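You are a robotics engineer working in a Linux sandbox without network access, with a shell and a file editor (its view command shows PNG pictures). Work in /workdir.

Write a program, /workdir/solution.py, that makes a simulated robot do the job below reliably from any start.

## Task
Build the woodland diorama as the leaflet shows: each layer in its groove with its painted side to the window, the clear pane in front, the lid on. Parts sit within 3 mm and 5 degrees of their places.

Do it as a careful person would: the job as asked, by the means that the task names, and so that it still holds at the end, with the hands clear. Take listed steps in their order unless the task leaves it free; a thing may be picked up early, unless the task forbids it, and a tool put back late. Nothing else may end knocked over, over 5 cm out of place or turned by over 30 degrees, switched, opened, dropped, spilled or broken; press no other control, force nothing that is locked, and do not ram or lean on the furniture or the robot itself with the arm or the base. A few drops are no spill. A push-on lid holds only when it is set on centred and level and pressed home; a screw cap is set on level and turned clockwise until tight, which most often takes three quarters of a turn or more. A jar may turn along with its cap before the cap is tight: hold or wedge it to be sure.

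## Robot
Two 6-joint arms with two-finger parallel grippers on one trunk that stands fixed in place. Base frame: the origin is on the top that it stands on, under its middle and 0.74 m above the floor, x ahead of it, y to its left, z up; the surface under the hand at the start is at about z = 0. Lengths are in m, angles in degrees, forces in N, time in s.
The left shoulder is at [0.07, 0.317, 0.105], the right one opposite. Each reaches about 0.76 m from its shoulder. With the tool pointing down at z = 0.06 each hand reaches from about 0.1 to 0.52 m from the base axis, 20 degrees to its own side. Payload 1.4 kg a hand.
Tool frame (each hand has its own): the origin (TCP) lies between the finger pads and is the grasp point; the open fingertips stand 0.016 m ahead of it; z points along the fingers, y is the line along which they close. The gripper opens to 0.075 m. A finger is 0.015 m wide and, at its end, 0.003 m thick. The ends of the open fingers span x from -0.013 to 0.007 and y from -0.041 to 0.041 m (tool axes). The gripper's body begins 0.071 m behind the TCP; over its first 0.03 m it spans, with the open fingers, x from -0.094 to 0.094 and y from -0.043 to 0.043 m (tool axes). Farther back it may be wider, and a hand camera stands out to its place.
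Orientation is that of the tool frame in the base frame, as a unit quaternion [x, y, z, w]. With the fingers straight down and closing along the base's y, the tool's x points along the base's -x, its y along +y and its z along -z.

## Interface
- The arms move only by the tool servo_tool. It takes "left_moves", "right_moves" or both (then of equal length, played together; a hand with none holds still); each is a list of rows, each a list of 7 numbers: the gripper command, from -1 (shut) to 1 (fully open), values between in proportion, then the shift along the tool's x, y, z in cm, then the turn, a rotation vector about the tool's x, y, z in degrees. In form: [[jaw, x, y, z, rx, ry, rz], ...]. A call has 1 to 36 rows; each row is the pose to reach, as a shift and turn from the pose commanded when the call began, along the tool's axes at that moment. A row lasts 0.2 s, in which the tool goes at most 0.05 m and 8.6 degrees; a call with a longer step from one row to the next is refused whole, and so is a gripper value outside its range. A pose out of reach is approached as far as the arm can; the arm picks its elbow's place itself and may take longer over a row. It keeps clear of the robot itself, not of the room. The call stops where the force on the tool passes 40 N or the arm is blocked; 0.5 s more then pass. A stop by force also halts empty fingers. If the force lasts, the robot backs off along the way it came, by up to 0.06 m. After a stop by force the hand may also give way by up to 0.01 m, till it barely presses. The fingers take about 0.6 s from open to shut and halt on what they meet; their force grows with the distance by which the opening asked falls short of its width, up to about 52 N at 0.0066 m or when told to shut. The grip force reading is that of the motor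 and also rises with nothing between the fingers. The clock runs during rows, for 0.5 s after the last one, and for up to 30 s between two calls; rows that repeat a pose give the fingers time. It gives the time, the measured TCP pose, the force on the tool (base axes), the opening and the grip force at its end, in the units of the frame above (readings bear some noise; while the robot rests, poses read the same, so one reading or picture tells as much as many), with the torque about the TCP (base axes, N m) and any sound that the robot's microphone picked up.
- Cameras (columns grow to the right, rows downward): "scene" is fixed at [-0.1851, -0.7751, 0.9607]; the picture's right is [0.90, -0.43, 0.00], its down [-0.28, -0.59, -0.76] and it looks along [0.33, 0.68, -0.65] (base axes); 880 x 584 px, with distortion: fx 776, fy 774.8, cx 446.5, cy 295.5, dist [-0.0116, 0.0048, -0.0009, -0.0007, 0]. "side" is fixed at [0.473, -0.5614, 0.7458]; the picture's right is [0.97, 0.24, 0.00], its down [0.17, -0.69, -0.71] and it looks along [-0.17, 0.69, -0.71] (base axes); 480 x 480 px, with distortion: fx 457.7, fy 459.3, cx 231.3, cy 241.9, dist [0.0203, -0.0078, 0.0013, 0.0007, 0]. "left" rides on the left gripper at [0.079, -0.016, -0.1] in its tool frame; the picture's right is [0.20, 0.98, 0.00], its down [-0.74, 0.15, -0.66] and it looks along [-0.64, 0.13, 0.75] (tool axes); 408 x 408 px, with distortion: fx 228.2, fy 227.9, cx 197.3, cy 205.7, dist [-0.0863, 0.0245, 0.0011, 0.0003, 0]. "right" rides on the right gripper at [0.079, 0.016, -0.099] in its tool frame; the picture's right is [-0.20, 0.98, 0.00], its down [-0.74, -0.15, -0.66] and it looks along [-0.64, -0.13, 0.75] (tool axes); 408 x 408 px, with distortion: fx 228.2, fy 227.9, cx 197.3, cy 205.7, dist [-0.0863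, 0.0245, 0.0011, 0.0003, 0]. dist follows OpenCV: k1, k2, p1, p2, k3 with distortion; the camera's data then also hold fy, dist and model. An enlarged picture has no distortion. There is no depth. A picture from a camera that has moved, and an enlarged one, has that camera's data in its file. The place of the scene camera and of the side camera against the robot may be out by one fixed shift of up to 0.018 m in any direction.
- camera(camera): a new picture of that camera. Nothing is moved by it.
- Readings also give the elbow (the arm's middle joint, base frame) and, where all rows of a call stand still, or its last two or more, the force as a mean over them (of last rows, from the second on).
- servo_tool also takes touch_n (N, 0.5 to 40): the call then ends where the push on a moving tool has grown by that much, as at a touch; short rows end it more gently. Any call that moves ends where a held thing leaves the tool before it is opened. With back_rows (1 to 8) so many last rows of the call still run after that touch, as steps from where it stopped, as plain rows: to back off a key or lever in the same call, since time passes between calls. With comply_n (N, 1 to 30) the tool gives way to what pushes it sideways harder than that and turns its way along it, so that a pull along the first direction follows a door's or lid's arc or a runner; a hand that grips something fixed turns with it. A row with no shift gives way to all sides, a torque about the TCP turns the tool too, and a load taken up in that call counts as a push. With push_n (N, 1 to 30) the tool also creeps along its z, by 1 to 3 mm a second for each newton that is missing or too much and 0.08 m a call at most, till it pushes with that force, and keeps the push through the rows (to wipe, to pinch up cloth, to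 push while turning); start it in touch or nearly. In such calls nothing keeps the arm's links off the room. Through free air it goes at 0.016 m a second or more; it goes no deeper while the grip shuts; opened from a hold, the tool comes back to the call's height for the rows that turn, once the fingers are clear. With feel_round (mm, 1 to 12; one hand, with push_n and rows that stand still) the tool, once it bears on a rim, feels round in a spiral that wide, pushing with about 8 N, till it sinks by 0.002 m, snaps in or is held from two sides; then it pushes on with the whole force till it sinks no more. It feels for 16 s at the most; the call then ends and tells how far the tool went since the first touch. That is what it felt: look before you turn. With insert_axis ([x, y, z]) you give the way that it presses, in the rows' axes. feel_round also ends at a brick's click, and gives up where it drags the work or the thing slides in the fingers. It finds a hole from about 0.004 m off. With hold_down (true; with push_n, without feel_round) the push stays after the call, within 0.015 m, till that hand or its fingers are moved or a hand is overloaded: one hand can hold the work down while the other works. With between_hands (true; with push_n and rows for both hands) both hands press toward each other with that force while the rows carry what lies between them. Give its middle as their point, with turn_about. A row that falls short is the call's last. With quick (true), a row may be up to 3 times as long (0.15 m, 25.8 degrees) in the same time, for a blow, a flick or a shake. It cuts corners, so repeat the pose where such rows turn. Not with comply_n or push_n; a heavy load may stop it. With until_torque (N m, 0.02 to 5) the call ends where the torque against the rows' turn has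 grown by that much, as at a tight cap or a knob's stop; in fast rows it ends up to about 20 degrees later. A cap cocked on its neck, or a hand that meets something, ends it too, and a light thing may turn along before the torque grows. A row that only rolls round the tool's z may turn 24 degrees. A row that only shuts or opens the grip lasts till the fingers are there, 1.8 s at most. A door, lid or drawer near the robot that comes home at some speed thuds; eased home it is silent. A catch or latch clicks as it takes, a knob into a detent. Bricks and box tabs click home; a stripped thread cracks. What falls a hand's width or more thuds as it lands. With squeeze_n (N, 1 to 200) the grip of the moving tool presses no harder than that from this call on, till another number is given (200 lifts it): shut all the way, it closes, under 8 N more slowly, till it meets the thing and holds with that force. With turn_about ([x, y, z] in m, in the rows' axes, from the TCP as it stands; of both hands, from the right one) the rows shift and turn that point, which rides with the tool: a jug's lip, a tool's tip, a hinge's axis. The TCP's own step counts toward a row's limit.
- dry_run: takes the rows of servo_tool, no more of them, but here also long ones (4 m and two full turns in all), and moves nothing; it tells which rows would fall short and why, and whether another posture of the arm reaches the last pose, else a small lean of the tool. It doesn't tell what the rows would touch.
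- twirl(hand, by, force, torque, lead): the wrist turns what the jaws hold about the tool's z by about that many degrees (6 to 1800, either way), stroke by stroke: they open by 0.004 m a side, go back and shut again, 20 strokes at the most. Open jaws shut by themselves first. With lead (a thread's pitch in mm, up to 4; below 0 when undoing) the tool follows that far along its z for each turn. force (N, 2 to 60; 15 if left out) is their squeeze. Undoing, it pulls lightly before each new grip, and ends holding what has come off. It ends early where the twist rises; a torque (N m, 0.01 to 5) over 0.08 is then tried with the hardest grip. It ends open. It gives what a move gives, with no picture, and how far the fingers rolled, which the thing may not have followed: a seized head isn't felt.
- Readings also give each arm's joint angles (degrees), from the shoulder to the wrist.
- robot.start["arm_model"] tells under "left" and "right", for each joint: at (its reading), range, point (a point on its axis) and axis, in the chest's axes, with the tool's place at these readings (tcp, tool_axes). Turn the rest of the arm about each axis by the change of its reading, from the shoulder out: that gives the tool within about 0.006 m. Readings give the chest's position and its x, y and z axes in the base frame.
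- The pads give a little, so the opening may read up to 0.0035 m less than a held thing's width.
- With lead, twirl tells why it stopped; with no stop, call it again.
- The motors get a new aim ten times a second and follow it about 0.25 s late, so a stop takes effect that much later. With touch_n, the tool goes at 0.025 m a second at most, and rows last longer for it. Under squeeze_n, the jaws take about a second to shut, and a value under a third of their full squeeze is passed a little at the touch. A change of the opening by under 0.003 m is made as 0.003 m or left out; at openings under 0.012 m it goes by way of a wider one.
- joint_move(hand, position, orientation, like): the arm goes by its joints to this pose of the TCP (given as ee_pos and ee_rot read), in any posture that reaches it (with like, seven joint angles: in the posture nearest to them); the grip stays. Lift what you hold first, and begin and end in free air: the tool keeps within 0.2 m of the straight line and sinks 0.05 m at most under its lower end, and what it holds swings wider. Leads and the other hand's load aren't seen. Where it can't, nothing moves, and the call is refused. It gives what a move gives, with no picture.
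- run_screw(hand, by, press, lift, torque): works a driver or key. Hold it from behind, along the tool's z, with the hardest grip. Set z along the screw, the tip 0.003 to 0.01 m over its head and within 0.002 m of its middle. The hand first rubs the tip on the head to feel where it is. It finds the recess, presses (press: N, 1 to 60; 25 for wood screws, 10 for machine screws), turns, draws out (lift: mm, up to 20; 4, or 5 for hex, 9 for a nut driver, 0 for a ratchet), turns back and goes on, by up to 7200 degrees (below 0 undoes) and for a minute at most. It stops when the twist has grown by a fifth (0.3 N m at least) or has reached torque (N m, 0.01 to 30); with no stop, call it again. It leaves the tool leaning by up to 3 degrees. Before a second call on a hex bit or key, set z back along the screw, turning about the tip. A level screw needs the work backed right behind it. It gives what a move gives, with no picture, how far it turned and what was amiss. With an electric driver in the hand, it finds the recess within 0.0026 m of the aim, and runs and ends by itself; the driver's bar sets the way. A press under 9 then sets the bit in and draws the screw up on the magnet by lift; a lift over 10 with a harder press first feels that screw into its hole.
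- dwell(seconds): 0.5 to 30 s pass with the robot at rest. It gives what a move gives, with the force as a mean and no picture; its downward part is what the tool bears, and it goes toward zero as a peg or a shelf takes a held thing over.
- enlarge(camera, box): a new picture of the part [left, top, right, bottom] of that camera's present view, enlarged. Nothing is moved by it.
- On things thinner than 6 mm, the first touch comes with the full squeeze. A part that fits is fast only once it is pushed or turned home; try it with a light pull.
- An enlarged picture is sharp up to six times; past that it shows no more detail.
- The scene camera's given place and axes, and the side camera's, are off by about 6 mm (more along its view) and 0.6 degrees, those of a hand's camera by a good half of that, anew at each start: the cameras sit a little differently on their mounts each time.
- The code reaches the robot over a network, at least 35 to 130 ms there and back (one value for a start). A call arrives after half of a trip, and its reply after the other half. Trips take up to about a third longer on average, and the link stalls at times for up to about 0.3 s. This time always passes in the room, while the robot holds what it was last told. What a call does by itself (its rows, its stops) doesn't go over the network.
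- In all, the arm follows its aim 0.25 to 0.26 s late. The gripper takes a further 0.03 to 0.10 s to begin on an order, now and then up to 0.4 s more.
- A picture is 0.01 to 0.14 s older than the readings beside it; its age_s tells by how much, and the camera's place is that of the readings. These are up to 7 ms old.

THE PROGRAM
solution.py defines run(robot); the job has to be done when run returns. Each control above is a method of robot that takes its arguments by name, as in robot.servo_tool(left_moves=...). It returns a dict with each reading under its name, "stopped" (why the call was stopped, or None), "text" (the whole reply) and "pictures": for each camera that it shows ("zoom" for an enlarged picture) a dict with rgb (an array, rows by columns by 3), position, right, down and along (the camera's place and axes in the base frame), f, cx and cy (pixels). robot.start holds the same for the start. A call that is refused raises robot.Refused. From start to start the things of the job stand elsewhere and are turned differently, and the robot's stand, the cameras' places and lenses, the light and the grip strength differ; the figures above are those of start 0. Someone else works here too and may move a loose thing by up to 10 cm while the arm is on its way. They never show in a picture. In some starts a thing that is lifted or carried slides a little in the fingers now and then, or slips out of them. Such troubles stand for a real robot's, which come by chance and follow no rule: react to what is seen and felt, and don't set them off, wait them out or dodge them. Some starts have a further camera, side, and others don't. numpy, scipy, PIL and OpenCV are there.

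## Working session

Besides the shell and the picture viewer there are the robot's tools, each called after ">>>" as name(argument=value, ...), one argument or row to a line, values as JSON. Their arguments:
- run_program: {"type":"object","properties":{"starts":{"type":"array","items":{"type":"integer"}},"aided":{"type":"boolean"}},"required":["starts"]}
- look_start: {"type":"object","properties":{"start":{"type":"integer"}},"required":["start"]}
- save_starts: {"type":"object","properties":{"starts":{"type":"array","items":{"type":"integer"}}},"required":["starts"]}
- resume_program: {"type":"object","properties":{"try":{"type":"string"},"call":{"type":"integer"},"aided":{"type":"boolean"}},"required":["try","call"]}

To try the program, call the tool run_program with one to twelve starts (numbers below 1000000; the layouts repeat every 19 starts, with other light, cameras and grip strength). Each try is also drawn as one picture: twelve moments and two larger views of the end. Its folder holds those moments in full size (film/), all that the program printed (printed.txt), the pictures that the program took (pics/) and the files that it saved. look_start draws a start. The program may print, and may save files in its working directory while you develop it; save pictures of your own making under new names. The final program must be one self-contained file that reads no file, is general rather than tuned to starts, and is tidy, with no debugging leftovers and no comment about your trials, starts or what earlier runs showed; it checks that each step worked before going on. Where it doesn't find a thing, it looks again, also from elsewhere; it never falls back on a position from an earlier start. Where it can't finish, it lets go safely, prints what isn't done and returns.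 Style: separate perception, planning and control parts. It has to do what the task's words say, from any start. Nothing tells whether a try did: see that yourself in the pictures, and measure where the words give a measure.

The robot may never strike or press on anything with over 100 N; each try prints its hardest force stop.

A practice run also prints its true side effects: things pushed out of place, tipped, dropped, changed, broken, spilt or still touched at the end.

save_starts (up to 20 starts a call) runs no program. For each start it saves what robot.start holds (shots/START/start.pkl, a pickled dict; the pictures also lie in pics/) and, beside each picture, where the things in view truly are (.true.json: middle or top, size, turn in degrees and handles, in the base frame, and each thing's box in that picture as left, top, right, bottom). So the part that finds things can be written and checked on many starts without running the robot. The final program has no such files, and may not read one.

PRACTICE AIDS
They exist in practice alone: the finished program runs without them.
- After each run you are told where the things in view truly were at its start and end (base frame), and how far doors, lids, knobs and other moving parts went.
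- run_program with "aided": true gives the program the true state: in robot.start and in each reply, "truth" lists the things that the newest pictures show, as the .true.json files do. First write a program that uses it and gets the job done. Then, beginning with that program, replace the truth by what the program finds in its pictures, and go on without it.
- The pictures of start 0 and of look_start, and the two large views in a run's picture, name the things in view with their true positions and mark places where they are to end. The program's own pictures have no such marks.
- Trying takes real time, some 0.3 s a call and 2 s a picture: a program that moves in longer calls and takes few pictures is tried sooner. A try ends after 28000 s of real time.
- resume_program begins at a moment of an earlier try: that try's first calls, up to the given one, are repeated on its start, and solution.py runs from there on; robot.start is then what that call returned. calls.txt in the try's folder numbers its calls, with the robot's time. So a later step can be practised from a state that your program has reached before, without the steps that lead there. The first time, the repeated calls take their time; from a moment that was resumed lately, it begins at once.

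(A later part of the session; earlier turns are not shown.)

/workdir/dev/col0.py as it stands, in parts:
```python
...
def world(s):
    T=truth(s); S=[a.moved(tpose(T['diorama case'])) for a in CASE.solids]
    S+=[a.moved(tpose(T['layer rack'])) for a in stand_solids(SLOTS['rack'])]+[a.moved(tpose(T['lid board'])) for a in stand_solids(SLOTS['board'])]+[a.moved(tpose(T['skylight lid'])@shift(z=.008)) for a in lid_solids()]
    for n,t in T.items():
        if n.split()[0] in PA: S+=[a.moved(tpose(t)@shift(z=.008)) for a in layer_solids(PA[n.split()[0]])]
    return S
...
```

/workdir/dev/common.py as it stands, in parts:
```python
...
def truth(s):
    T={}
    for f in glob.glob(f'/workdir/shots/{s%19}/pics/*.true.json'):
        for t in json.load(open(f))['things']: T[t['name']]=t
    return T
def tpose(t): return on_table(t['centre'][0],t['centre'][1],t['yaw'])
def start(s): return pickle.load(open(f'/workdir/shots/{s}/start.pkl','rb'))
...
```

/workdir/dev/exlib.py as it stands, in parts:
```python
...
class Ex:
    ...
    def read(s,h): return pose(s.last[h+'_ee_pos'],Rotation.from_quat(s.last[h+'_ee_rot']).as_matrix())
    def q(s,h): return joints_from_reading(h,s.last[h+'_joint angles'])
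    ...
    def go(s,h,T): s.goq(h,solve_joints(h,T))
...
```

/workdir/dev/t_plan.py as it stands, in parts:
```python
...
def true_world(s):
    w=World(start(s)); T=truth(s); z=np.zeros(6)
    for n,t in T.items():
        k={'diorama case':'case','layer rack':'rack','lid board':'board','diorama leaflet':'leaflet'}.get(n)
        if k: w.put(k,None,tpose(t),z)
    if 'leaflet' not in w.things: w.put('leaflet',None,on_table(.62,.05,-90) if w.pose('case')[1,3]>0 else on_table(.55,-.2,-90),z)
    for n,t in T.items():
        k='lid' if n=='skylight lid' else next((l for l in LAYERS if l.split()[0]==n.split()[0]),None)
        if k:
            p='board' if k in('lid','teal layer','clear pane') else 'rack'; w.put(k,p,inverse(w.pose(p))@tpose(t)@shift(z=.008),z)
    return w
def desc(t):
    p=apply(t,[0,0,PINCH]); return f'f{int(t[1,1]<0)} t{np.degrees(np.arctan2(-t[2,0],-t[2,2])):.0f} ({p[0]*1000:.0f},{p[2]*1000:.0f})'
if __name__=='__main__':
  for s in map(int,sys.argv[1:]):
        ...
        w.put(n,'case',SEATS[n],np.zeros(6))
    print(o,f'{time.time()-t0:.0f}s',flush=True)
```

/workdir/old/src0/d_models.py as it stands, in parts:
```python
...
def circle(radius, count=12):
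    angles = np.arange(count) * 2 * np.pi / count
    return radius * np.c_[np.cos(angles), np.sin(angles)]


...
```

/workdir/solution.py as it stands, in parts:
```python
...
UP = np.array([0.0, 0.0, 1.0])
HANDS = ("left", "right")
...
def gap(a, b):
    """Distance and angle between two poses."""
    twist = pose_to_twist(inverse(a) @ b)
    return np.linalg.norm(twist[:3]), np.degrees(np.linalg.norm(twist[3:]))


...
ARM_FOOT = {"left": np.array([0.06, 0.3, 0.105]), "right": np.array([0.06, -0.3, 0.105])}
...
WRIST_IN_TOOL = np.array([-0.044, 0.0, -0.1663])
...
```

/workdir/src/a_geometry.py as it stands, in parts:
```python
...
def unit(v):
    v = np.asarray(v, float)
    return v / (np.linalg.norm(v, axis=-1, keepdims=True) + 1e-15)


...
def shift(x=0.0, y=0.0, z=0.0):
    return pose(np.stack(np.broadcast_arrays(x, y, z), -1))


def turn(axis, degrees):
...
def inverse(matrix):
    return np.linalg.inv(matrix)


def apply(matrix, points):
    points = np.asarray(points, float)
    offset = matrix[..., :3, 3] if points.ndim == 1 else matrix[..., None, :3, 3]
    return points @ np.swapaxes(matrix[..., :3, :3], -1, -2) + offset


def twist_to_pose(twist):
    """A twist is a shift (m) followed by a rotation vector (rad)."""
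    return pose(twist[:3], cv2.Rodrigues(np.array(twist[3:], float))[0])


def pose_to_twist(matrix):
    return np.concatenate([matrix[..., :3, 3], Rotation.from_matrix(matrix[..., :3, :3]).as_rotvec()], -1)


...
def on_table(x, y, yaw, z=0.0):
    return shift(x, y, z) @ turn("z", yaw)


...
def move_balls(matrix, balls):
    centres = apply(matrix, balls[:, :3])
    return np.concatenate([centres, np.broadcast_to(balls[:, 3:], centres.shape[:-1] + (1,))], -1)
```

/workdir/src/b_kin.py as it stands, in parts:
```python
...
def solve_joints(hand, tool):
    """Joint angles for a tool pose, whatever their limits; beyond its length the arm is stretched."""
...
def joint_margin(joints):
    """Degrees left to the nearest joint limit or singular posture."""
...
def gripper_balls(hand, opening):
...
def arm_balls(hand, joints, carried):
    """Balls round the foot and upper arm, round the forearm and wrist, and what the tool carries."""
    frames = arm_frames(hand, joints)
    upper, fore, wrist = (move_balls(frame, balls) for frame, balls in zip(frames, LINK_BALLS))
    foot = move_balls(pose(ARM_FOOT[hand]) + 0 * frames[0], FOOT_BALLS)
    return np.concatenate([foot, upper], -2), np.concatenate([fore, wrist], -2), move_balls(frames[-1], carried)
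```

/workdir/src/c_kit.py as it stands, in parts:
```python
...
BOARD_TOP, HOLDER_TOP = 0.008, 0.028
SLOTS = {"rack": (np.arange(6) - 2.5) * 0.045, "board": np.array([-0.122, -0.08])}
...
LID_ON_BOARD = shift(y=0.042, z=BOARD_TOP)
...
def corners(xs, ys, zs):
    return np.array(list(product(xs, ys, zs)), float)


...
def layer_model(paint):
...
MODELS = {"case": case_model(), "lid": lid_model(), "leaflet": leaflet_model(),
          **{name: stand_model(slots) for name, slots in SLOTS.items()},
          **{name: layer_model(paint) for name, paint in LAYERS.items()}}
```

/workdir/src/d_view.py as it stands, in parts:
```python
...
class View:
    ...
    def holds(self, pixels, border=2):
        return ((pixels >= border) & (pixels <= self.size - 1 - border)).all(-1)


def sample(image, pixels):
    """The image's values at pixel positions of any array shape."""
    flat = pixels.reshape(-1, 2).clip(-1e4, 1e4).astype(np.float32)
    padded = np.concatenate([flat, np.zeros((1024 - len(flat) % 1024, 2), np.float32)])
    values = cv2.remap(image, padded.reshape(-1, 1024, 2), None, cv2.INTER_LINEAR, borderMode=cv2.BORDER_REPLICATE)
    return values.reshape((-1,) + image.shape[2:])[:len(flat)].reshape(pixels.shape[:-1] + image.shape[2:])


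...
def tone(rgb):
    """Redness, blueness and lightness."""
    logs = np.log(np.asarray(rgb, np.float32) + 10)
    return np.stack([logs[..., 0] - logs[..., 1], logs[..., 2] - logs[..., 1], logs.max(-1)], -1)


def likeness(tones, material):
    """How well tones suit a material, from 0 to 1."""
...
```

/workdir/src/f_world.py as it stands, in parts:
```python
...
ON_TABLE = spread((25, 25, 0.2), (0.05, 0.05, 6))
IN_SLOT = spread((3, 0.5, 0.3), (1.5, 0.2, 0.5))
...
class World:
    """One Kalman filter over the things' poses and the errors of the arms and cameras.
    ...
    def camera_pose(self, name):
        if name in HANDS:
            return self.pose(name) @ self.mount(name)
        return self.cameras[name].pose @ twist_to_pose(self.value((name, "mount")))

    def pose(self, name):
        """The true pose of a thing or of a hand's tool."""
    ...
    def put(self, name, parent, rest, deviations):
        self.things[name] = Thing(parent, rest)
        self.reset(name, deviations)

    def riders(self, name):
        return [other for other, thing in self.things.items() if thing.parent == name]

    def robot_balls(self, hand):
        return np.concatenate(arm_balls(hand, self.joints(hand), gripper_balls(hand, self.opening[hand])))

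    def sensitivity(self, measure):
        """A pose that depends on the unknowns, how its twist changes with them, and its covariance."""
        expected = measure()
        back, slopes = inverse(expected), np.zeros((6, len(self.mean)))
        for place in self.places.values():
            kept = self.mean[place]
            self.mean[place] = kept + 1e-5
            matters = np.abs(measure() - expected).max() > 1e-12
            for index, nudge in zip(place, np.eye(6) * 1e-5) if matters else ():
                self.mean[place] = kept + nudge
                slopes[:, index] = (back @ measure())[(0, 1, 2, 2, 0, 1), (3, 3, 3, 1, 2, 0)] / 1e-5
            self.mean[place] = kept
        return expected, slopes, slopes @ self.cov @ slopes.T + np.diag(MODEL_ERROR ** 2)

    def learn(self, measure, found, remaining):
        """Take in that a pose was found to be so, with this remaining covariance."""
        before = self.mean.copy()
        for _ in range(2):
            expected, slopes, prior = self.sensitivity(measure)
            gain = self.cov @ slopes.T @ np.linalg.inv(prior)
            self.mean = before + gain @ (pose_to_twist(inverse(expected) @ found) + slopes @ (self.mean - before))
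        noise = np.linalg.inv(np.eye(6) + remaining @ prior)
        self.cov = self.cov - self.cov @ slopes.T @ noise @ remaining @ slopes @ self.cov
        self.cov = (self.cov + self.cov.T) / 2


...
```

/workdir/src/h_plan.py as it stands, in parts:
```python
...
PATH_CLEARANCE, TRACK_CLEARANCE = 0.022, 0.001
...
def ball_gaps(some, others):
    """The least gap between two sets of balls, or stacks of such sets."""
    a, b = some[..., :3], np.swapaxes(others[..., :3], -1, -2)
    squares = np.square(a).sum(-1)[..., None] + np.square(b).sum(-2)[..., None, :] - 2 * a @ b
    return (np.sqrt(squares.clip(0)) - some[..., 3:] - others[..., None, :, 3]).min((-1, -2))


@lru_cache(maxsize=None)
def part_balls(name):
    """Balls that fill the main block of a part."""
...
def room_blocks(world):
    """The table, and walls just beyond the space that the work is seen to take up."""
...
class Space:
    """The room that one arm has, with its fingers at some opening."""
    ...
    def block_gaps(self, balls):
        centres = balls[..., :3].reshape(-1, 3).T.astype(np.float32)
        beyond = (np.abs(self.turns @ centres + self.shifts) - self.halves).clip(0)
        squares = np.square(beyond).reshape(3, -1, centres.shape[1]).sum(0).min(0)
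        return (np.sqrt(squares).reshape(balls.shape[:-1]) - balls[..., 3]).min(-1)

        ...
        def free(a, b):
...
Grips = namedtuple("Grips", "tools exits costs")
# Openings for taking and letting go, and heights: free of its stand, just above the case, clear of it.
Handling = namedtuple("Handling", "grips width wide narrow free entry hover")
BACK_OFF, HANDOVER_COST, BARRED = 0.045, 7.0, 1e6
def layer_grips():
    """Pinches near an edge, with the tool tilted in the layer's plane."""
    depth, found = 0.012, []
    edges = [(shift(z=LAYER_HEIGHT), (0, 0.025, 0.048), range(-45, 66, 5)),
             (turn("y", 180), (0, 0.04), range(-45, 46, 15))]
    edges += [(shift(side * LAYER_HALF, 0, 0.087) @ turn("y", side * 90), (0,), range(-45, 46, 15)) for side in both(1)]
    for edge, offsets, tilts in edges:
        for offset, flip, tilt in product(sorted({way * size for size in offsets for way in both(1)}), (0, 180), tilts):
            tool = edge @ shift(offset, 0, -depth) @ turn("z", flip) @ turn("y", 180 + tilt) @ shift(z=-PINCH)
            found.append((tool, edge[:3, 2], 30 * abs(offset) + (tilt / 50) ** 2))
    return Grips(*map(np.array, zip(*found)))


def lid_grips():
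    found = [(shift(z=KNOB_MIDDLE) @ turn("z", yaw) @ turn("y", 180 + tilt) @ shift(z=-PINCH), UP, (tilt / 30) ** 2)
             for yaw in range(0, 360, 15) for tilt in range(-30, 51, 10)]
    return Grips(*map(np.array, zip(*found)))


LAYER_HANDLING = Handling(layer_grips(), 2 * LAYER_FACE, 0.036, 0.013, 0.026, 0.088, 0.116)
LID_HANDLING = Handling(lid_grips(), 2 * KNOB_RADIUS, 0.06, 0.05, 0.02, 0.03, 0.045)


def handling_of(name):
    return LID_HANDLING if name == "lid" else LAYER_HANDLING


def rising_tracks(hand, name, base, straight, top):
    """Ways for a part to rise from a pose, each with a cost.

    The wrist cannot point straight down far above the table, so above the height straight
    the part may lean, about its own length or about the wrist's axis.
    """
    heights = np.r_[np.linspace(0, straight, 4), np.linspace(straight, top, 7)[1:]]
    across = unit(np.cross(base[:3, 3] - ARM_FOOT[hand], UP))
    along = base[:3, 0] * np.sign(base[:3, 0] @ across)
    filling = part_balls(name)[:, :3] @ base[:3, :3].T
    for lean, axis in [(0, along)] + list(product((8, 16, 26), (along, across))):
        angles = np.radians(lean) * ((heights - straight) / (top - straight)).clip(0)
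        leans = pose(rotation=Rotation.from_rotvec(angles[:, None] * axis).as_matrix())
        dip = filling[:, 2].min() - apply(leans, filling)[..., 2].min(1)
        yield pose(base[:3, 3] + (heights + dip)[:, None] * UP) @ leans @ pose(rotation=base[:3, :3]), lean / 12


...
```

```bash
cd /workdir/dev; cat > t_why.py <<'EOF'
from t_plan import *
def why(w,h,q,opening,without):
    out={}
    g=gripper_balls(h,opening); up,fo,to=arm_balls(h,q,g); mv=np.concatenate([up[len(FOOT_BALLS)+1:],fo,to])
    B=[(f'room{i}',b) for i,b in enumerate(room_blocks(w))]+[(f'{n}{i}',(w.pose(n)@m,hf)) for n in w.things if n not in without for i,(m,hf) in enumerate(MODELS[n].blocks)]
    for n,(m,hf) in B:
        d=np.linalg.norm((abs(apply(inverse(m),mv[:,:3]))-hf).clip(0),axis=1)-mv[:,3]; i=d.argmin(); j=i-(len(mv)-len(to)); out[n+str((g[j]*1000).round().astype(int) if j>=0 else f'arm{i}')]=d.min()
    out['upper']=ball_gaps(to,up)+.005; out['fore']=ball_gaps(to[np.linalg.norm(g[:,:3]-WRIST_IN_TOOL,axis=1)>.125],fo)+.02; out['pole']=ball_gaps(mv,POLE_BALLS)
    k=min(out,key=out.get); return out[k],k
if __name__=='__main__':
  for a in sys.argv[1:]:
    s,k,mode=a.split(','); w=true_world(int(s)); names=list(SEATS); n=names[int(k)]
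    for m in names[:int(k)]: w.put(m,'case',SEATS[m],np.zeros(6))
    H=handling_of(n); print(a,n)
    for h in HANDS:
        base=w.pose('case')@SEATS[n] if mode=='s' else w.pose(n)
        tr=base@shift(z=np.linspace(0,H.entry if mode=='s' else H.free,3)); q=solve_joints(h,tr[None]@H.grips.tools[:,None]); m=joint_margin(q).min(1)
        R=[(min(why(w,h,x,H.narrow if mode=='s' else H.wide,[n]) for x in q[i]),i) for i in np.nonzero(m>3)[0]]
        for (c,k_),i in sorted(R)[::-1][:3]: print('  ',h,desc(H.grips.tools[i]),f'm{m[i]:.0f} c{c*1000:.1f}',k_)
EOF
python3 t_why.py 0,0,s 0,3,s 0,7,s 6,8,s 5,0,s 5,7,s 3,0,s 3,3,s 3,3,l 7,2,l 7,7,l
```

```text
0,0,s blue layer
   left f0 t40 (48,88) m5 c0.1 case2[ 3  8 10  2]
   left f0 t45 (48,88) m8 c0.1 case2[ 3  8 10  2]
   left f0 t45 (25,88) m5 c0.1 case2[ 3  8 10  2]
   right f1 t45 (48,88) m5 c-1.8 case8[  2 -11 -12   4]
   right f1 t75 (53,87) m28 c-4.5 case8[ -9 -11 -12   4]
   right f1 t60 (53,87) m37 c-4.5 case8[ -4 -11 -12   4]
0,3,s green layer
   left f0 t30 (25,88) m5 c3.9 teal layer0[  2  11 -12   4]
   left f0 t30 (48,88) m6 c3.4 case6[-5 -8 14  2]
   left f0 t35 (0,88) m5 c3.3 teal layer0[  2  11 -12   4]
   right f1 t35 (48,88) m6 c3.3 teal layer0[  2 -11 -12   4]
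   right f1 t45 (53,87) m33 c3.0 case6[ 2 -9  4  2]
   right f1 t40 (25,88) m12 c2.9 teal layer0[  2 -11 -12   4]
0,7,s clear pane
   left f0 t20 (0,88) m3 c0.5 case1[ 1 -8 14  2]
   left f0 t20 (25,88) m5 c0.5 case1[-3 -8 14  2]
   left f0 t20 (48,88) m6 c0.5 case1[ 2 -8 14  2]
   right f1 t25 (48,88) m4 c0.4 case1[ 3  8 10  2]
   right f1 t30 (25,88) m11 c0.3 case1[ 3  8 10  2]
   right f1 t30 (48,88) m15 c0.3 case1[ 3  8 10  2]
6,8,s lid
   left f0 t20 (0,45) m16 c17.3 yellow layer0[ 2 27 14  2]
   left f0 t30 (0,45) m28 c17.0 green layer0[ 2 27 14  2]
   left f0 t10 (0,45) m4 c16.9 yellow layer0[  2 -27  14   2]
   right f1 t-40 (0,45) m6 c14.8 clear pane0[-61 -38 -46  13]
   right f1 t-50 (0,45) m5 c1.7 clear pane0[-61 -38 -46  13]
   right f0 t-50 (0,45) m12 c-9.3 case8[-80  41 -64  16]
5,0,s blue layer
   left f0 t45 (-25,88) m20 c0.1 case2[ 3  8 10  2]
   left f0 t40 (-48,88) m16 c-0.6 case5[  2  11 -12   4]
   left f0 t45 (-48,88) m31 c-1.8 case5[  2  11 -12   4]
5,7,s clear pane
   left f0 t30 (-48,88) m5 c0.3 case1[ 3 -8 10  2]
   left f0 t35 (-48,88) m24 c0.2 case1[ 3 -8 10  2]
   left f0 t35 (-25,88) m9 c0.2 case1[ 3 -8 10  2]
3,0,s blue layer
   left f0 t20 (48,88) m10 c0.5 case2[-1  8 14  2]
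   left f0 t20 (25,88) m10 c0.5 case2[-3  8 14  2]
   left f0 t15 (0,88) m5 c0.5 case2[-3  8 14  2]
   right f0 t-55 (48,88) m14 c-4.5 case8[-15  11 -12   4]
   right f1 t75 (53,87) m7 c-4.5 case8[ -9 -11 -12   4]
   right f0 t-45 (53,87) m3 c-4.5 case8[ -9  11 -12   4]
3,3,s green layer
   left f0 t15 (-48,88) m6 c4.5 teal layer0[ 2 10 -4  4]
   left f0 t20 (-48,88) m10 c4.5 teal layer0[-2 10 -4  4]
   left f0 t15 (25,88) m7 c4.5 teal layer0[ 2 10 -4  4]
   right f1 t45 (53,87) m8 c3.0 case6[ 2 -9  4  2]
   right f1 t45 (0,88) m11 c2.6 teal layer0[  2 -11 -12   4]
   right f1 t45 (-48,88) m5 c2.6 teal layer0[  2 -11 -12   4]
3,3,l green layer
   left f1 t0 (25,88) m4 c17.6 red layer0[ -4  22 -12   4]
   left f0 t0 (25,88) m4 c17.6 red layer0[-26 -22 -12   4]
   left f0 t0 (-48,88) m4 c17.6 red layer0[  2 -22 -12   4]
7,2,l teal layer
   right f0 t0 (0,88) m11 c14.8 clear pane0[-26 -22 -12   4]
   right f0 t0 (-48,88) m11 c14.8 clear pane0[-26 -22 -12   4]
   right f0 t0 (25,88) m10 c14.8 clear pane0[-26 -22 -12   4]
7,7,l clear pane
   right f0 t45 (48,88) m38 c63.0 board1[ 2 20 14  2]
   right f0 t40 (48,88) m43 c62.7 board1[ 2 20 14  2]
   right f0 t35 (48,88) m47 c62.4 board1[ 2 20 14  2]
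```

```bash
cd /workdir && python3 - <<'EOF'
p='src/h_plan.py'; s=open(p).read()
a=s.index('def rising_tracks'); b=s.index('@lru_cache(maxsize=None)\ndef meeting_places')
s=s[:a]+'''def rising_tracks(hand, name, base, profile):
    """Ways for a part to rise from a pose, each with a cost.

    The wrist cannot point straight down far above the table, so the part may lean: about its
    length as far as the profile (heights and angles) lets it, and higher up about the wrist's axis.
    """
    heights, angles = np.array(profile, float).T
    across = unit(np.cross(base[:3, 3] - ARM_FOOT[hand], UP))
    along = base[:3, 0] * np.sign(base[:3, 0] @ across)
    filling = part_balls(name)[:, :3] @ base[:3, :3].T
    ways = [(share, share * angles[:, None] * along) for share in (0, 0.33, 0.66, 1)]
    ways += [(share, share * (angles[:, None] - 12).clip(0) * across) for share in (0.5, 1.1)]
    for share, turns in ways:
        leans = pose(rotation=Rotation.from_rotvec(turns, degrees=True).as_matrix())
        dip = filling[:, 2].min() - apply(leans, filling)[..., 2].min(1)
        yield pose(base[:3, 3] + (heights + dip)[:, None] * UP) @ leans @ pose(rotation=base[:3, :3]), 2 * share


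def track_costs(space, track, tools, least_margin):
    """For each grip, how awkward it is to take a part along a track."""
    joints = solve_joints(space.hand, track[None] @ tools[:, None])
    margin, clearance = space.margin(joints).min(1), np.full(len(tools), -1.0)
    for index in np.nonzero(margin > least_margin)[0]:
        clearance[index] = space.clearance(joints[index, [0, 1, -3, -1]]).min()
    costs = (8 - margin).clip(0) / 2.5 + (0.005 - clearance).clip(0) * 800
    return np.where(clearance > TRACK_CLEARANCE, costs, BARRED)


def best_tracks(space, name, options, tools, least_margin):
    """For each grip, the cheapest of some tracks and its cost."""
    costs, tracks = np.full(len(tools), BARRED), [None] * len(tools)
    for track, extra in sorted(options, key=lambda option: option[1]):
        hopeful = np.nonzero(costs > extra + 0.3)[0]
        if len(hopeful) and space.block_gaps(move_balls(track[-3:], part_balls(name))).min() > 0.002:
            for index, cost in zip(hopeful, extra + track_costs(space, track, tools[hopeful], least_margin)):
                if cost < costs[index]:
                    costs[index], tracks[index] = cost, track
    return costs, tracks


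def lifting_tracks(world, hand, name, tools, least_margin=2.5):
    """Tracks that lift a part above its neighbours or, failing that, just out of its stand."""
    handling, base = handling_of(name), world.pose(name)
    space = Space(world, hand, handling.wide, (name, OTHER[hand]))
    crowded = any(gap(base, world.pose(other))[0] < 0.1 for other in LAYERS if other != name and other in world.things)
    options = [(track, cost + 3 * crowded) for track, cost in rising_tracks(hand, name, base, handling.lifting)]
    if crowded:
        options += rising_tracks(hand, name, base, handling.lifting + [(0.075, 20), (0.1, 25), (0.122, 30)])
    return best_tracks(space, name, options, tools, least_margin)


def seating_tracks(world, hand, name, tools, least_margin=2.5):
    """Tracks from where a part is let go, at or a little above its seat, to the air above the case."""
    handling, seat = handling_of(name), world.pose("case") @ SEATS[name]
    space = Space(world, hand, handling.narrow, (name, OTHER[hand]))
    options = [(track, 1.5 * cost + 150 * release) for release in handling.releases
               for track, cost in rising_tracks(hand, name, seat, [(release, 0)] + handling.seating)]
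    return best_tracks(space, name, options, tools, least_margin)


'''+s[b:]
s=s.replace('''# Openings for taking and letting go, and heights: free of its stand, just above the case, clear of it.
Handling = namedtuple("Handling", "grips width wide narrow free entry hover")''','''# wide, narrow: openings for taking and letting go. lifting, seating: heights above the stand or the
# seat, with the lean that is possible there; at the last three the part is free.
Handling = namedtuple("Handling", "grips width wide narrow lifting seating releases")''')
s=s.replace('''LAYER_HANDLING = Handling(layer_grips(), 2 * LAYER_FACE, 0.036, 0.013, 0.026, 0.088, 0.116)
LID_HANDLING = Handling(lid_grips(), 2 * KNOB_RADIUS, 0.06, 0.05, 0.02, 0.03, 0.045)''','''LAYER_HANDLING = Handling(
    layer_grips(), 2 * LAYER_FACE, wide=0.036, narrow=0.013, releases=(0.002, 0.007, 0.013, 0.02),
    lifting=[(0, 2), (0.01, 5), (0.018, 10), (0.026, 12), (0.038, 15), (0.05, 18)],
    seating=[(0.04, 1), (0.06, 2.5), (0.07, 5), (0.08, 9), (0.089, 12), (0.103, 18), (0.116, 24)])
LID_HANDLING = Handling(
    lid_grips(), 2 * KNOB_RADIUS, wide=0.06, narrow=0.05, releases=(0,),
    lifting=[(0, 0), (0.015, 0), (0.03, 4), (0.05, 10)], seating=[(0.02, 0), (0.03, 1), (0.037, 3), (0.044, 6)])''')
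s=s.replace("for yaw in range(0, 360, 15) for tilt in range(-30, 51, 10)","for yaw in range(0, 360, 15) for tilt in range(-55, 61, 5)")
s=s.replace("(0,), range(-45, 46, 15)) for side","(0,), range(-60, 61, 10)) for side")
open(p,'w').write(s)
EOF
cd dev; export OMP_NUM_THREADS=1 OPENBLAS_NUM_THREADS=1; (python3 t_plan.py 0 1 3 6 8 10 12 13 14 15 16 > /tmp/a.txt 2>&1 & python3 t_plan.py 2 5 7 9 11 17 18 >/tmp/b.txt 2>&1; wait); cat /tmp/a.txt /tmp/b.txt
```

```text
 0 | l f1 t-20 (25,88) 10 | r f1 t70 (53,87) 3 | r f1 t45 (0,88) 3 | l f1 t-10 (0,88) 6 | r f1 t70 (53,87) 3 | l f1 t-10 (0,88) 5 | r f1 t70 (53,87) 2 | r f1 t40 (0,88) 2 | r f1 t40 (0,45) 2 8s
 1 | l f0 t10 (25,88) 10 | r f1 t70 (53,87) 3 | l f0 t70 (-53,87) 2 | l f0 t15 (48,88) 7 | r f1 t70 (53,87) 3 | l f0 t15 (48,88) 6 | r f1 t70 (53,87) 2 | l f0 t35 (0,88) 2 | r f1 t30 (0,45) 1 6s
 3 | l f0 t25 (25,88) 5 | l f0 t15 (48,88) 10 | l f0 t70 (-53,87) 2 | l f0 t25 (25,88) 3 | l f0 t20 (25,88) 4 | l f0 t25 (0,88) 2 | l f0 t20 (25,88) 4 | l f0 t40 (0,88) 2 | r f1 t25 (0,45) 1 6s
 6 | l f1 t-15 (48,88) 11 | r f1 t70 (53,87) 3 | r f1 t45 (0,88) 3 | l f1 t-5 (0,88) 7 | r f1 t70 (53,87) 3 | l f1 t-10 (0,88) 5 | r f1 t70 (53,87) 2 | r f1 t40 (0,88) 2 | r f1 t40 (0,45) 2 7s
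 8 | r f1 t70 (53,87) 6 | l f1 t5 (-48,88) 99/13 | l f0 t45 (0,88) 4 | l f1 t-10 (25,88) 8 | r f1 t70 (53,87) 3 | r f1 t70 (53,87) 2 | r f1 t70 (53,87) 2 | r f1 t40 (0,88) 3 | r f1 t35 (0,45) 1 6s
10 | l f1 t-20 (48,88) 11 | r f1 t70 (53,87) 2 | r f1 t45 (0,88) 3 | l f1 t-10 (25,88) 7 | r f1 t60 (53,87) 4 | l f1 t-10 (0,88) 5 | r f1 t70 (53,87) 2 | r f1 t40 (0,88) 2 | r f1 t40 (0,45) 2 6s
12 | r f1 t70 (53,87) 6 | r f1 t70 (53,87) 4 | r f1 t35 (0,88) 2 | l f0 t10 (48,88) 6 | r f1 t70 (53,87) 3 | r f1 t80 (53,87) 4 | r f1 t80 (53,87) 4 | r f1 t30 (0,88) 2 | r f1 t25 (0,45) 1 7s
13 | l f0 t10 (-48,88) 99/14 | r f1 t70 (53,87) 2 | r f1 t45 (0,88) 4 | l f1 t-20 (48,88) 10 | l f1 t-10 (48,88) 9 | l f1 t-10 (48,88) 7 | l f1 t0 (0,88) 6 | r f1 t45 (0,88) 3 | r f1 t40 (0,45) 2 4s
14 | l f0 t15 (0,88) 6 | l f0 t15 (25,88) 9 | l f0 t70 (-53,87) 2 | l f0 t25 (48,88) 5 | l f0 t25 (48,88) 5 | l f0 t25 (25,88) 3 | l f0 t20 (25,88) 4 | l f0 t40 (0,88) 2 | r f1 t30 (0,45) 1 6s
15 | l f0 t10 (25,88) 8 | r f1 t70 (53,87) 2 | l f0 t60 (-53,87) 2 | l f0 t10 (0,88) 5 | r f1 t80 (53,87) 5 | l f0 t20 (48,88) 5 | r f1 t70 (53,87) 2 | l f0 t30 (0,88) 2 | r f1 t25 (0,45) 1 6s
16 | l f1 t-20 (48,88) 11 | r f1 t70 (53,87) 2 | l f0 t45 (0,88) 5 | l f1 t-10 (0,88) 6 | l f1 t-10 (0,88) 6 | l f0 t25 (0,88) 5 | r f1 t70 (53,87) 2 | r f1 t40 (0,88) 3 | l f0 t40 (0,45) 2 7s
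 2 | r f1 t45 (-25,88) 3 | r f1 t35 (0,88) 2 | r f0 t5 (25,88) 99/13 | l f0 t70 (-53,87) 2 | r f1 t35 (0,88) 2 | l f0 t70 (-53,87) 2 | r f1 t35 (-25,88) 2 | r f0 t0 (48,88) 99/15 | r f1 t15 (0,45) 0 6s
 5 | l f0 t45 (-25,88) 4 | r f1 t35 (-48,88) 5 | r f0 t0 (0,88) 9 | l f0 t60 (-53,87) 2 | l f0 t45 (0,88) 3 | l f0 t60 (-53,87) 2 | l f0 t50 (-53,87) 2 | r f0 t0 (48,88) 99/15 | r f0 t15 (0,45) 0 5s
 7 | l f0 t60 (-53,87) 4 | r f1 t25 (-48,88) 6 | r f0 t20 (48,88) 7 | l f0 t70 (-53,87) 2 | l f0 t70 (-53,87) 2 | l f0 t70 (-53,87) 2 | l f0 t45 (-25,88) 5 | r f0 t5 (0,88) 99 | r f0 t15 (0,45) 0 4s
 9 | l f0 t60 (-53,87) 4 | r f1 t30 (-48,88) 6 | l f0 t80 (-53,87) 6 | l f0 t70 (-53,87) 2 | l f0 t70 (-53,87) 2 | l f0 t70 (-53,87) 2 | l f0 t45 (-25,88) 4 | r f0 t-5 (-48,88) 11 | r f0 t15 (0,45) 0 4s
11 | l f0 t45 (-25,88) 3 | l f0 t45 (0,88) 3 | r f0 t-5 (0,88) 10 | l f0 t70 (-53,87) 2 | l f0 t70 (-53,87) 2 | l f0 t70 (-53,87) 2 | l f0 t70 (-53,87) 2 | r f0 t0 (48,88) 99/15 | r f1 t15 (0,45) 0 4s
17 | r f1 t45 (0,88) 2 | r f1 t35 (-25,88) 2 | r f1 t10 (-48,88) 11 | l f0 t60 (-53,87) 2 | r f1 t40 (0,88) 2 | l f0 t70 (-53,87) 2 | l f0 t60 (-53,87) 2 | r f0 t0 (48,88) 99/15 | r f1 t20 (0,45) 0 5s
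18 | l f0 t45 (0,88) 4 | l f0 t45 (-25,88) 3 | l f0 t80 (-53,87) 5 | l f0 t60 (-53,87) 2 | l f0 t40 (-53,87) 3 | l f0 t60 (-53,87) 2 | l f0 t50 (-53,87) 2 | r f0 t0 (48,88) 99/15 | r f0 t15 (0,45) 0 4s
```

```bash
cd /workdir && cat > src/e_edges.py <<'EOF'


# ======================================================================
# Perception: fitting a model to a picture
# ======================================================================

Fit = namedtuple("Fit", "pose information score count")


def first_hit(bodies, eye, rays):
    """How far along each ray the first of some placed models lies, and its material."""
    depth, material = np.full(len(rays), np.inf), np.full(len(rays), BACKGROUND)
    for model, placed in bodies:
        far, kind = model.first_hit(apply(inverse(placed), eye), rays @ placed[:3, :3])
        depth, material = np.minimum(depth, far), np.where(far < depth, kind, material)
    return depth, material


class Sight:
    """What a camera should show of a group of things.

    Members and covers are placed models in the group's frame; the robot's balls are in the camera's.
    """

    def __init__(self, view, members, covers, balls):
        self.view, self.members, self.covers = view, members, covers
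        self.balls = balls[(np.linalg.norm(balls[:, :3], axis=1) > balls[:, 3] + 0.02) & (balls[:, 2] > 0)]
        self.points = np.concatenate([apply(placed, model.points) for model, placed in members])
        self.tangents = np.concatenate([model.tangents @ placed[:3, :3].T for model, placed in members])

    def in_the_open(self, local):
        """Which points in the camera's frame lie within the picture and not behind the robot."""
        along = unit(local) @ self.balls[:, :3].T
        hidden = ((np.square(self.balls[:, :3]).sum(1) - along ** 2 < self.balls[:, 3] ** 2)
                  & (along < np.linalg.norm(local, axis=1)[:, None] + 0.003))
        return self.view.holds(self.view.pixels(local), 4) & (local[:, 2] > 0.02) & ~hidden.any(1)

    def materials(self, eye, rays):
        """What lies at the ends of rays or beyond them. Whatever is in the way counts as scenery."""
        depth, material = first_hit(self.members, eye, rays)
        covered = first_hit(self.covers, eye, rays)[0]
        return np.minimum(depth, covered), np.where(covered < depth, SCENERY, material)

    def borders(self, in_camera, every=1):
        """The marks that show as a border between two materials, and those materials."""
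        index = np.arange(0, len(self.points), every)
        index = index[self.in_the_open(apply(in_camera, self.points[index]))]
        eye = inverse(in_camera)[:3, 3]
        rays = self.points[index] - eye
        length = np.linalg.norm(rays, axis=1)
        seen = (self.materials(eye, rays)[0] - 1) * length > -0.0003
        index, rays, length = index[seen], rays[seen], length[seen]
        aside = unit(np.cross(rays, self.tangents[index])) * (length[:, None] * 1.5 / self.view.focal[0]).clip(0, 0.002)
        depth, material = (values.reshape(2, -1) for values in self.materials(eye, np.r_[rays - aside, rays + aside]))
        material[(material == SCENERY) & ((depth - 1) * length > 0.01)] = BACKGROUND
        border = (material[0] != material[1]) & (material != SCENERY).all(0)
        return index[border], material[:, border]

    def surface(self, in_camera, count=600):
        """The expected material and the picture's tone at points spread over the members."""
        eye = inverse(in_camera)[:3, 3]
        aims = np.concatenate([apply(placed, RANDOM.uniform(model.bounds[0], model.bounds[-1], (count, 3)))
                               for model, placed in self.members])
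        aims = aims[self.in_the_open(apply(in_camera, aims))]
        material = self.materials(eye, aims - eye)[1]
        solid = material > SCENERY
        return material[solid], tone(sample(self.view.smooth, self.view.pixels(apply(in_camera, aims[solid]))))

    def colour_match(self, in_camera):
        """How well the picture's colours suit the members, point by point."""
        return each_likeness(*self.surface(in_camera))


def each_likeness(materials, tones):
    result = np.ones(tones.shape[:-1])
    for material in set(materials) - {BACKGROUND}:
        result[materials == material] = likeness(tones[materials == material], material)
    return result


class Edges:
    """For each visible mark, the likeliest edges of the picture to either side of it."""

    def __init__(self, sight, in_camera, cov, choices=6):
        view = sight.view
        index, materials = sight.borders(in_camera)
        self.count = len(index)
        if self.count < 8:
            return
        points = sight.points[index]
        self.pixels = view.pixels(apply(in_camera, points))
        self.along = unit(view.pixels(apply(in_camera, points + 1e-4 * sight.tangents[index])) - self.pixels)
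        normal = np.c_[-self.along[:, 1], self.along[:, 0]]
        nudged = view.pixels(apply(in_camera @ np.array([twist_to_pose(step) for step in np.eye(6) * 1e-6]), points))
        self.slopes = ((nudged - self.pixels) * normal).sum(2).T / 1e-6
        self.noise = np.hypot(0.7, 0.0003 * view.focal[0] / np.median(apply(in_camera, points)[:, 2]))
        doubt = np.percentile(np.sqrt((self.slopes @ cov * self.slopes).sum(1)), 80)
        self.reach = int(np.clip(2.7 * doubt + 3 * self.noise, 4, 110))

        steps = np.arange(-self.reach - 2, self.reach + 3)
        line = self.pixels[:, None] + steps[:, None] * normal[:, None]
        colours = np.mean([sample(view.smooth, line + k * self.along[:, None]) for k in (-2, -1, 0, 1, 2)], 0)
        steep = np.sqrt(np.square(np.gradient(colours, axis=1)).mean(2))
        left, middle, right = steep[:, 1:-3], steep[:, 2:-2], steep[:, 3:-1]
        before, after = colours[:, :-4], colours[:, 4:]
        contrast = np.square(after - before).mean(2) / ((after + before).mean(2) / 2 + 25) ** 2
        worth = contrast / (contrast + 0.1 ** 2) * (middle > left) * (middle >= right) * view.holds(line[:, 2:-2])
        first, second = (0.05 + each_likeness(side, tone(colours)) for side in materials)
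        proper, reverse = first[:, :-4] * second[:, 4:], first[:, 4:] * second[:, :-4]
        worth *= proper / (proper + 0.5 * reverse + 0.1)
        fine = steps[2:-2] + 0.5 * (right - left) / np.maximum(2 * middle - left - right, 1e-6)
        best = np.argsort(-worth, axis=1)[:, :choices]
        self.worth = np.take_along_axis(worth, best, 1)
        self.offsets = np.where(self.worth > 0, np.take_along_axis(fine, best, 1), 0)

    def settle(self, twists, centre, stiffness):
        """Let trial twists slide onto the edges, against a pull toward the centre; gives the best of them."""
        products = (self.slopes[:, :, None] * self.slopes[:, None]).reshape(-1, 36)
        share = min(0.5, 40 / self.count)
        for blur in np.geomspace(max(self.reach / 5, 1.5 * self.noise), 1.1 * self.noise, 10):
            miss = self.offsets - (twists @ self.slopes.T)[..., None]
            odds = self.worth * np.exp(-0.5 * np.square(miss / blur, dtype=np.float32))
            sure = odds.sum(2) / (odds.sum(2) + 0.15)
            weight = share / blur ** 2
            information = weight * (sure @ products).reshape(-1, 6, 6)
            pull = weight * (sure * (odds * miss).sum(2) / (odds.sum(2) + 1e-9)) @ self.slopes
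            pull += (centre - twists) @ stiffness
            twists = twists + np.linalg.solve(information + stiffness, pull[..., None])[..., 0]
        strain = ((twists - centre) @ stiffness * (twists - centre)).sum(1)
        best = np.argmax(6 * share * sure.sum(1) - strain / 2)
        self.sure = sure[best]
        return twists[best], information[best], sure[best].mean()


def fit_edges(sight, expected, cov):
    """The pose in the camera's frame at which the members' edges meet the picture's."""
    found, open_share = expected, 1.0
    for _ in range(5):
        edges = Edges(sight, found, cov * open_share ** 2)
        if edges.count < 8:
            return Fit(expected, np.zeros((6, 6)), 0.0, 0)
        trials = RANDOM.normal(size=(min(4 * edges.reach, 120), 6)) @ np.linalg.cholesky(cov).T * 1.2 * open_share
        trials[0] = 0
        twist, information, score = edges.settle(trials, pose_to_twist(inverse(found) @ expected), np.linalg.inv(cov))
        found = found @ twist_to_pose(twist)
        moved = np.abs(edges.slopes @ twist).max()
        if moved < 1.5 * edges.noise:
            break
        open_share *= min(0.5, max(moved, 6) / edges.reach)
    return Fit(found, information, score, edges.count)


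# ======================================================================
# Perception: searching the whole table for a thing
# ======================================================================

CELL, LEVEL, YAW_STEP = 0.006, 0.0125, 10
GRID_X, GRID_Y = np.arange(-0.26, 1.06, CELL), np.arange(-1.02, 1.02, CELL)


def template(members, heading, elevation):
    """Points that show from some direction, with their materials and weights.

    Points just beside the thing count against it if they have its main material too.
    """
    bounds = np.concatenate([apply(placed, model.bounds) for model, placed in members])
    middle, radius = (bounds.min(0) + bounds.max(0)) / 2, np.linalg.norm(np.ptp(bounds, axis=0)) / 2 + 0.01
    axes, steps = (turn("z", heading) @ turn("y", -elevation))[:3, :3], np.linspace(-radius, radius, 26)
    eye = middle + 0.7 * axes[:, 0]
    rays = middle + corners([0], steps, steps) @ axes.T - eye
    depth, material = first_hit(members, eye, rays)
    inside = np.isfinite(depth)
    beside = (cv2.dilate(inside.reshape(26, 26).astype(np.uint8), np.ones((3, 3))).ravel() > 0) & ~inside
    counts = np.bincount(material, minlength=ANY_PAINT + 1)
    weight = np.where((material > SCENERY) & (material != PALE_WOOD), 1 / np.sqrt(counts[material] + 20), 0)
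    main = np.bincount(material, weight).argmax()
    weight = weight / weight.sum() - 0.5 * beside / beside.sum()
    points = eye + rays * np.where(inside, depth, np.minimum(1, eye[2] / np.abs(rays[:, 2])))[:, None]
    return points[weight != 0], np.where(beside, main, material)[weight != 0], weight[weight != 0]


def likely_places(sight, camera, count):
    """The poses on the table at which the picture's colours suit the members best."""
    view, unknown = sight.view, 0.3
    robot = np.zeros(view.rgb.shape[:2], np.uint8)
    for ball, pixel in zip(sight.balls, view.pixels(sight.balls[:, :3])):
        if ball[2] > 1.5 * ball[3]:
            cv2.circle(robot, pixel.astype(int).tolist(), int(view.focal[0] * ball[3] / ball[2]), 1, -1)
    kinds = sorted({kind for model, _ in sight.members for kind in model.materials if kind > SCENERY})
    maps = np.dstack([np.where(robot, 0, likeness(tone(view.smooth), kind) - unknown) for kind in kinds])
    maps = cv2.GaussianBlur(maps.astype(np.float32), (0, 0), 1).reshape(maps.shape)
    top = max(apply(placed, model.bounds)[:, 2].max() for model, placed in sight.members)
    volume = []
    for height in np.arange(0, top + 0.06, LEVEL):
        local = apply(inverse(camera), np.stack(np.broadcast_arrays(GRID_X[:, None], GRID_Y, height), -1))
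        pixels = view.pixels(local.astype(np.float32))
        inside = view.holds(pixels) & (local[..., 2] > 0.05)
        volume.append(sample(maps, pixels).reshape(*inside.shape, -1) * inside[..., None])
    volume = np.array(volume)
    strides = np.array(volume.strides) // volume.itemsize

    cells = np.array(list(product(np.nonzero(np.abs(GRID_X - 0.4) < 0.32)[0][::2],
                                  np.nonzero(np.abs(GRID_Y) < 0.68)[0][::2])))
    spots = np.c_[GRID_X[cells[:, 0]], GRID_Y[cells[:, 1]]]
    toward = unit(camera[:3, 3] - np.c_[spots, np.full(len(spots), top / 2)])
    angles = np.degrees(np.c_[np.arctan2(toward[:, 1], toward[:, 0]), np.arcsin(toward[:, 2])])
    angles = ((angles / (YAW_STEP, 20)).round() * (YAW_STEP, 20)).astype(int).clip((-180, 20), (180, 80))
    yaws = np.arange(0, 360, YAW_STEP)
    scores = np.zeros((len(cells), len(yaws)))
    seen_from = lru_cache(maxsize=None)(lambda heading, elevation: template(sight.members, heading, elevation))
    for heading, elevation in np.unique(angles, axis=0):
        group = (angles == (heading, elevation)).all(1)
        for column, yaw in enumerate(yaws):
            points, materials, weights = seen_from((heading - yaw) % 360, elevation)
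            offsets = (apply(turn("z", yaw), points) / (CELL, CELL, LEVEL)).round().astype(int) @ strides[[1, 2, 0]]
            index = (cells[group] @ strides[1:3])[:, None] + offsets + np.searchsorted(kinds, materials)
            scores[group, column] = volume.take(index, mode="clip") @ weights
    places = []
    while len(places) < count and scores.max() > 0.08:
        row, column = np.unravel_index(scores.argmax(), scores.shape)
        places.append(on_table(*spots[row], yaws[column]))
        near = np.linalg.norm(spots - spots[row], axis=1) < 0.07
        scores[np.ix_(near, np.cos(np.radians(yaws - yaws[column])) > 0.85)] = -1
    return places
EOF
python3 - <<'EOF'
p='/workdir/src/f_world.py'; s=open(p).read()
s=s.replace('''    def learn(self, measure, found, remaining):
        """Take in that a pose was found to be so, with this remaining covariance."""''','''    def learn(self, measure, fit):
        """Take in a fit that began from the present belief about a pose."""''')
s=s.replace("inverse(expected) @ found)","inverse(expected) @ fit.pose)")
s=s.replace('''        noise = np.linalg.inv(np.eye(6) + remaining @ prior)
        self.cov = self.cov - self.cov @ slopes.T @ noise @ remaining @ slopes @ self.cov
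''','''        weight = np.linalg.solve(np.eye(6) + fit.information @ prior, fit.information)
        self.cov = self.cov - self.cov @ slopes.T @ weight @ slopes @ self.cov
''')
s=s.replace('''    def sensitivity(self''','''    def sight(self, view, name, with_riders=True):
        """What a view should show of a thing and of what rides on it."""
        back = inverse(self.pose(name))
        bodies = {other: (MODELS[other], back @ self.pose(other)) for other in self.things}
        members = [bodies.pop(other) for other in [name] + self.riders(name) * with_riders]
        balls = np.concatenate([POLE_BALLS] + [self.robot_balls(hand) for hand in HANDS])
        return Sight(view, members, list(bodies.values()), move_balls(inverse(self.camera_pose(view.camera)), balls))

    def in_camera(self, camera, name):
        return lambda: inverse(self.camera_pose(camera)) @ self.pose(name)

    def fit(self, view, name, with_riders=True):
        expected, _, cov = self.sensitivity(self.in_camera(view.camera, name))
        return fit_edges(self.sight(view, name, with_riders), expected, cov)

    def sensitivity(self''')
open(p,'w').write(s)
p='/workdir/src/c_kit.py'; s=open(p).read()
s+='''
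# Stand-ins for the layers in the slots, until their paints are known.
UNKNOWN_LAYERS = {(stand, slot): shift(y=y, z=BOARD_TOP) for stand in SLOTS for slot, y in enumerate(SLOTS[stand])}
MODELS.update(dict.fromkeys(UNKNOWN_LAYERS, layer_model(ANY_PAINT)))
'''
open(p,'w').write(s)
EOF
cat > dev/t_find.py <<'EOF'
from common import *
import time
TN={'case':'diorama case','rack':'layer rack','board':'lid board','leaflet':'diorama leaflet'}
def setup(w,n):
    w.put(n,None,on_table(.3,0,0),ON_TABLE)
    for k,r in UNKNOWN_LAYERS.items():
        if k[0]==n: w.put(k,n,r,IN_SLOT)
    if n=='board': w.put('lid',n,LID_ON_BOARD,IN_SLOT)
for s in map(int,sys.argv[2:]):
  for c in sys.argv[1].split(','):
    o=f'{s} {c}'; t0=time.time()
    for n in TN:
        w=World(start(s)); v=w.cameras[c]; setup(w,n)
        P=likely_places(w.sight(v,n),w.camera_pose(c),3); T=tpose(truth(s)[TN[n]]) if TN[n] in truth(s) else None; o+=f' | {n[0]}:'
        for p in P:
            w.put(n,None,p,ON_TABLE); f=w.fit(v,n); cm=w.sight(v,n).colour_match(f.pose); d,a=gap(v.pose@f.pose,T) if T is not None else (9,0)
            o+=f' {"*" if d<.04 and a<8 else "~" if d<.04 else " " if d<9 else "?"}{f.score*100:.0f},{cm.mean()*100 if len(cm) else 0:.0f},{f.count}'
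    print(o,f'{time.time()-t0:.0f}s',flush=True)
EOF
cd dev; export OMP_NUM_THREADS=1 OPENBLAS_NUM_THREADS=1; (python3 t_find.py scene,side 0 1 3 6 8 > /tmp/a.txt 2>&1 & python3 t_find.py scene,side 2 5 7 9 18 >/tmp/b.txt 2>&1; wait); cat /tmp/a.txt /tmp/b.txt
```

```text
/workdir/src/e_edges.py:177: RuntimeWarning: invalid value encountered in divide
  weight = weight / weight.sum() - 0.5 * beside / beside.sum()
0 scene | c: *74,93,504 ~71,91,483  42,71,415 | r: ~51,33,911 *62,47,1082  22,45,669 | b: *64,75,371  42,67,456  33,48,602 | l: 6s
0 side | c: *74,90,640 ~74,88,614  25,60,178 | r:  28,36,367  26,42,279  34,31,369 | b:  33,45,696  30,42,626 *59,72,304 | l: 5s
1 scene | c: *75,89,500 ~72,84,464  34,55,335 | r: ~56,33,938 *62,46,1202  24,61,427 | b: *61,62,324  45,69,298  29,39,678 | l: 5s
1 side | c: *64,92,454 ~58,79,413 ~37,59,498 | r: ~45,16,920  26,27,700 *69,33,565 | b: *65,59,281  31,44,663  49,60,316 | l: 4s
3 scene | c: *75,94,386 ~70,79,377  24,59,642 | r: ~44,16,912 *72,52,550  18,35,745 | b:  31,53,664  24,34,630  27,48,661 | l: 5s
3 side | c: *75,93,359 ~67,79,336  33,59,521 | r: ~47,13,902 *73,45,546  33,17,588 | b:  36,56,661  31,38,622 *68,55,334 | l: 4s
6 scene | c: *74,92,537 ~71,88,511 ~38,71,459 | r: ~51,29,897 *67,46,956  24,45,804 | b:  32,33,664  27,60,656  29,41,668 | l: 6s
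6 side | c: *69,90,533 ~66,86,507  44,69,445 | r: ~48,24,856  27,48,747 *64,33,857 | b: *71,80,333  47,63,468  35,48,662 | l: 4s
8 scene | c: *76,93,537 ~73,90,542  38,69,466 | r: *54,35,1264 ~53,29,1232  21,50,617 | b:  29,64,703 *68,74,259  34,27,629 | l: 6s
8 side | c: *67,91,551 ~62,86,569 ~33,56,667 | r: *45,50,964  24,36,900 ~47,14,599 | b: *59,54,377  29,54,668  30,41,649 | l: 5s
/workdir/src/e_edges.py:177: RuntimeWarning: invalid value encountered in divide
  weight = weight / weight.sum() - 0.5 * beside / beside.sum()
2 scene | c: *79,91,482 ~78,90,514  14,36,401 | r: ~49,27,781 *67,46,793  23,32,865 | b: *68,63,754  44,66,733  44,66,722 | l: 6s
2 side | c: *70,90,467  11,65,475 ~64,84,485 | r: *73,45,685  45,28,958  41,29,983 | b: *69,55,595  45,59,572 ~39,48,656 | l: 5s
5 scene | c: *71,93,162 ~31,72,214 ~67,93,170 | r: ~45,18,930 *72,51,572  34,17,910 | b: *62,61,523  37,63,663 ~27,46,688 | l: 5s
5 side | c: *67,81,209  37,57,136 ~38,59,296 | r: ~48,15,878  11,13,376 *69,37,526 | b: *65,50,455  43,55,600  30,15,261 | l:  51,62,261  37,81,261  43,50,223 5s
7 scene | c: *77,98,132  37,51,105  26,47,238 | r: ~45,14,892 *74,62,529  33,21,915 | b: *73,60,650  47,60,759 ~36,41,752 | l: 5s
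7 side | c: *62,86,368  48,79,308  38,76,359 | r:  27,21,575  21,25,913  17,27,102 | b: *68,46,334  37,49,291  36,55,352 | l:  31,91,206  42,77,99  50,98,174 4s
9 scene | c:  27,51,420  23,37,643  23,39,655 | r:  7,10,127  31,40,109  9,9,371 | b:  11,15,209  8,29,366  11,43,236 | l: 6s
9 side | c:  17,61,201  21,42,395  31,66,137 | r: ~49,13,894 *73,50,630  36,24,566 | b: *60,35,353  20,40,397  39,38,471 | l: 5s
18 scene | c: *76,90,568 ~73,88,575 ~31,60,636 | r: ~60,20,974 *74,55,828  43,32,956 | b: *67,70,320  45,63,382  26,45,659 | l: 5s
18 side | c: *74,90,592 ~70,86,595 ~29,69,433 | r: *62,39,923 ~66,23,991  44,52,896 | b: *60,57,393  27,49,746  23,28,814 | l: 5s
```

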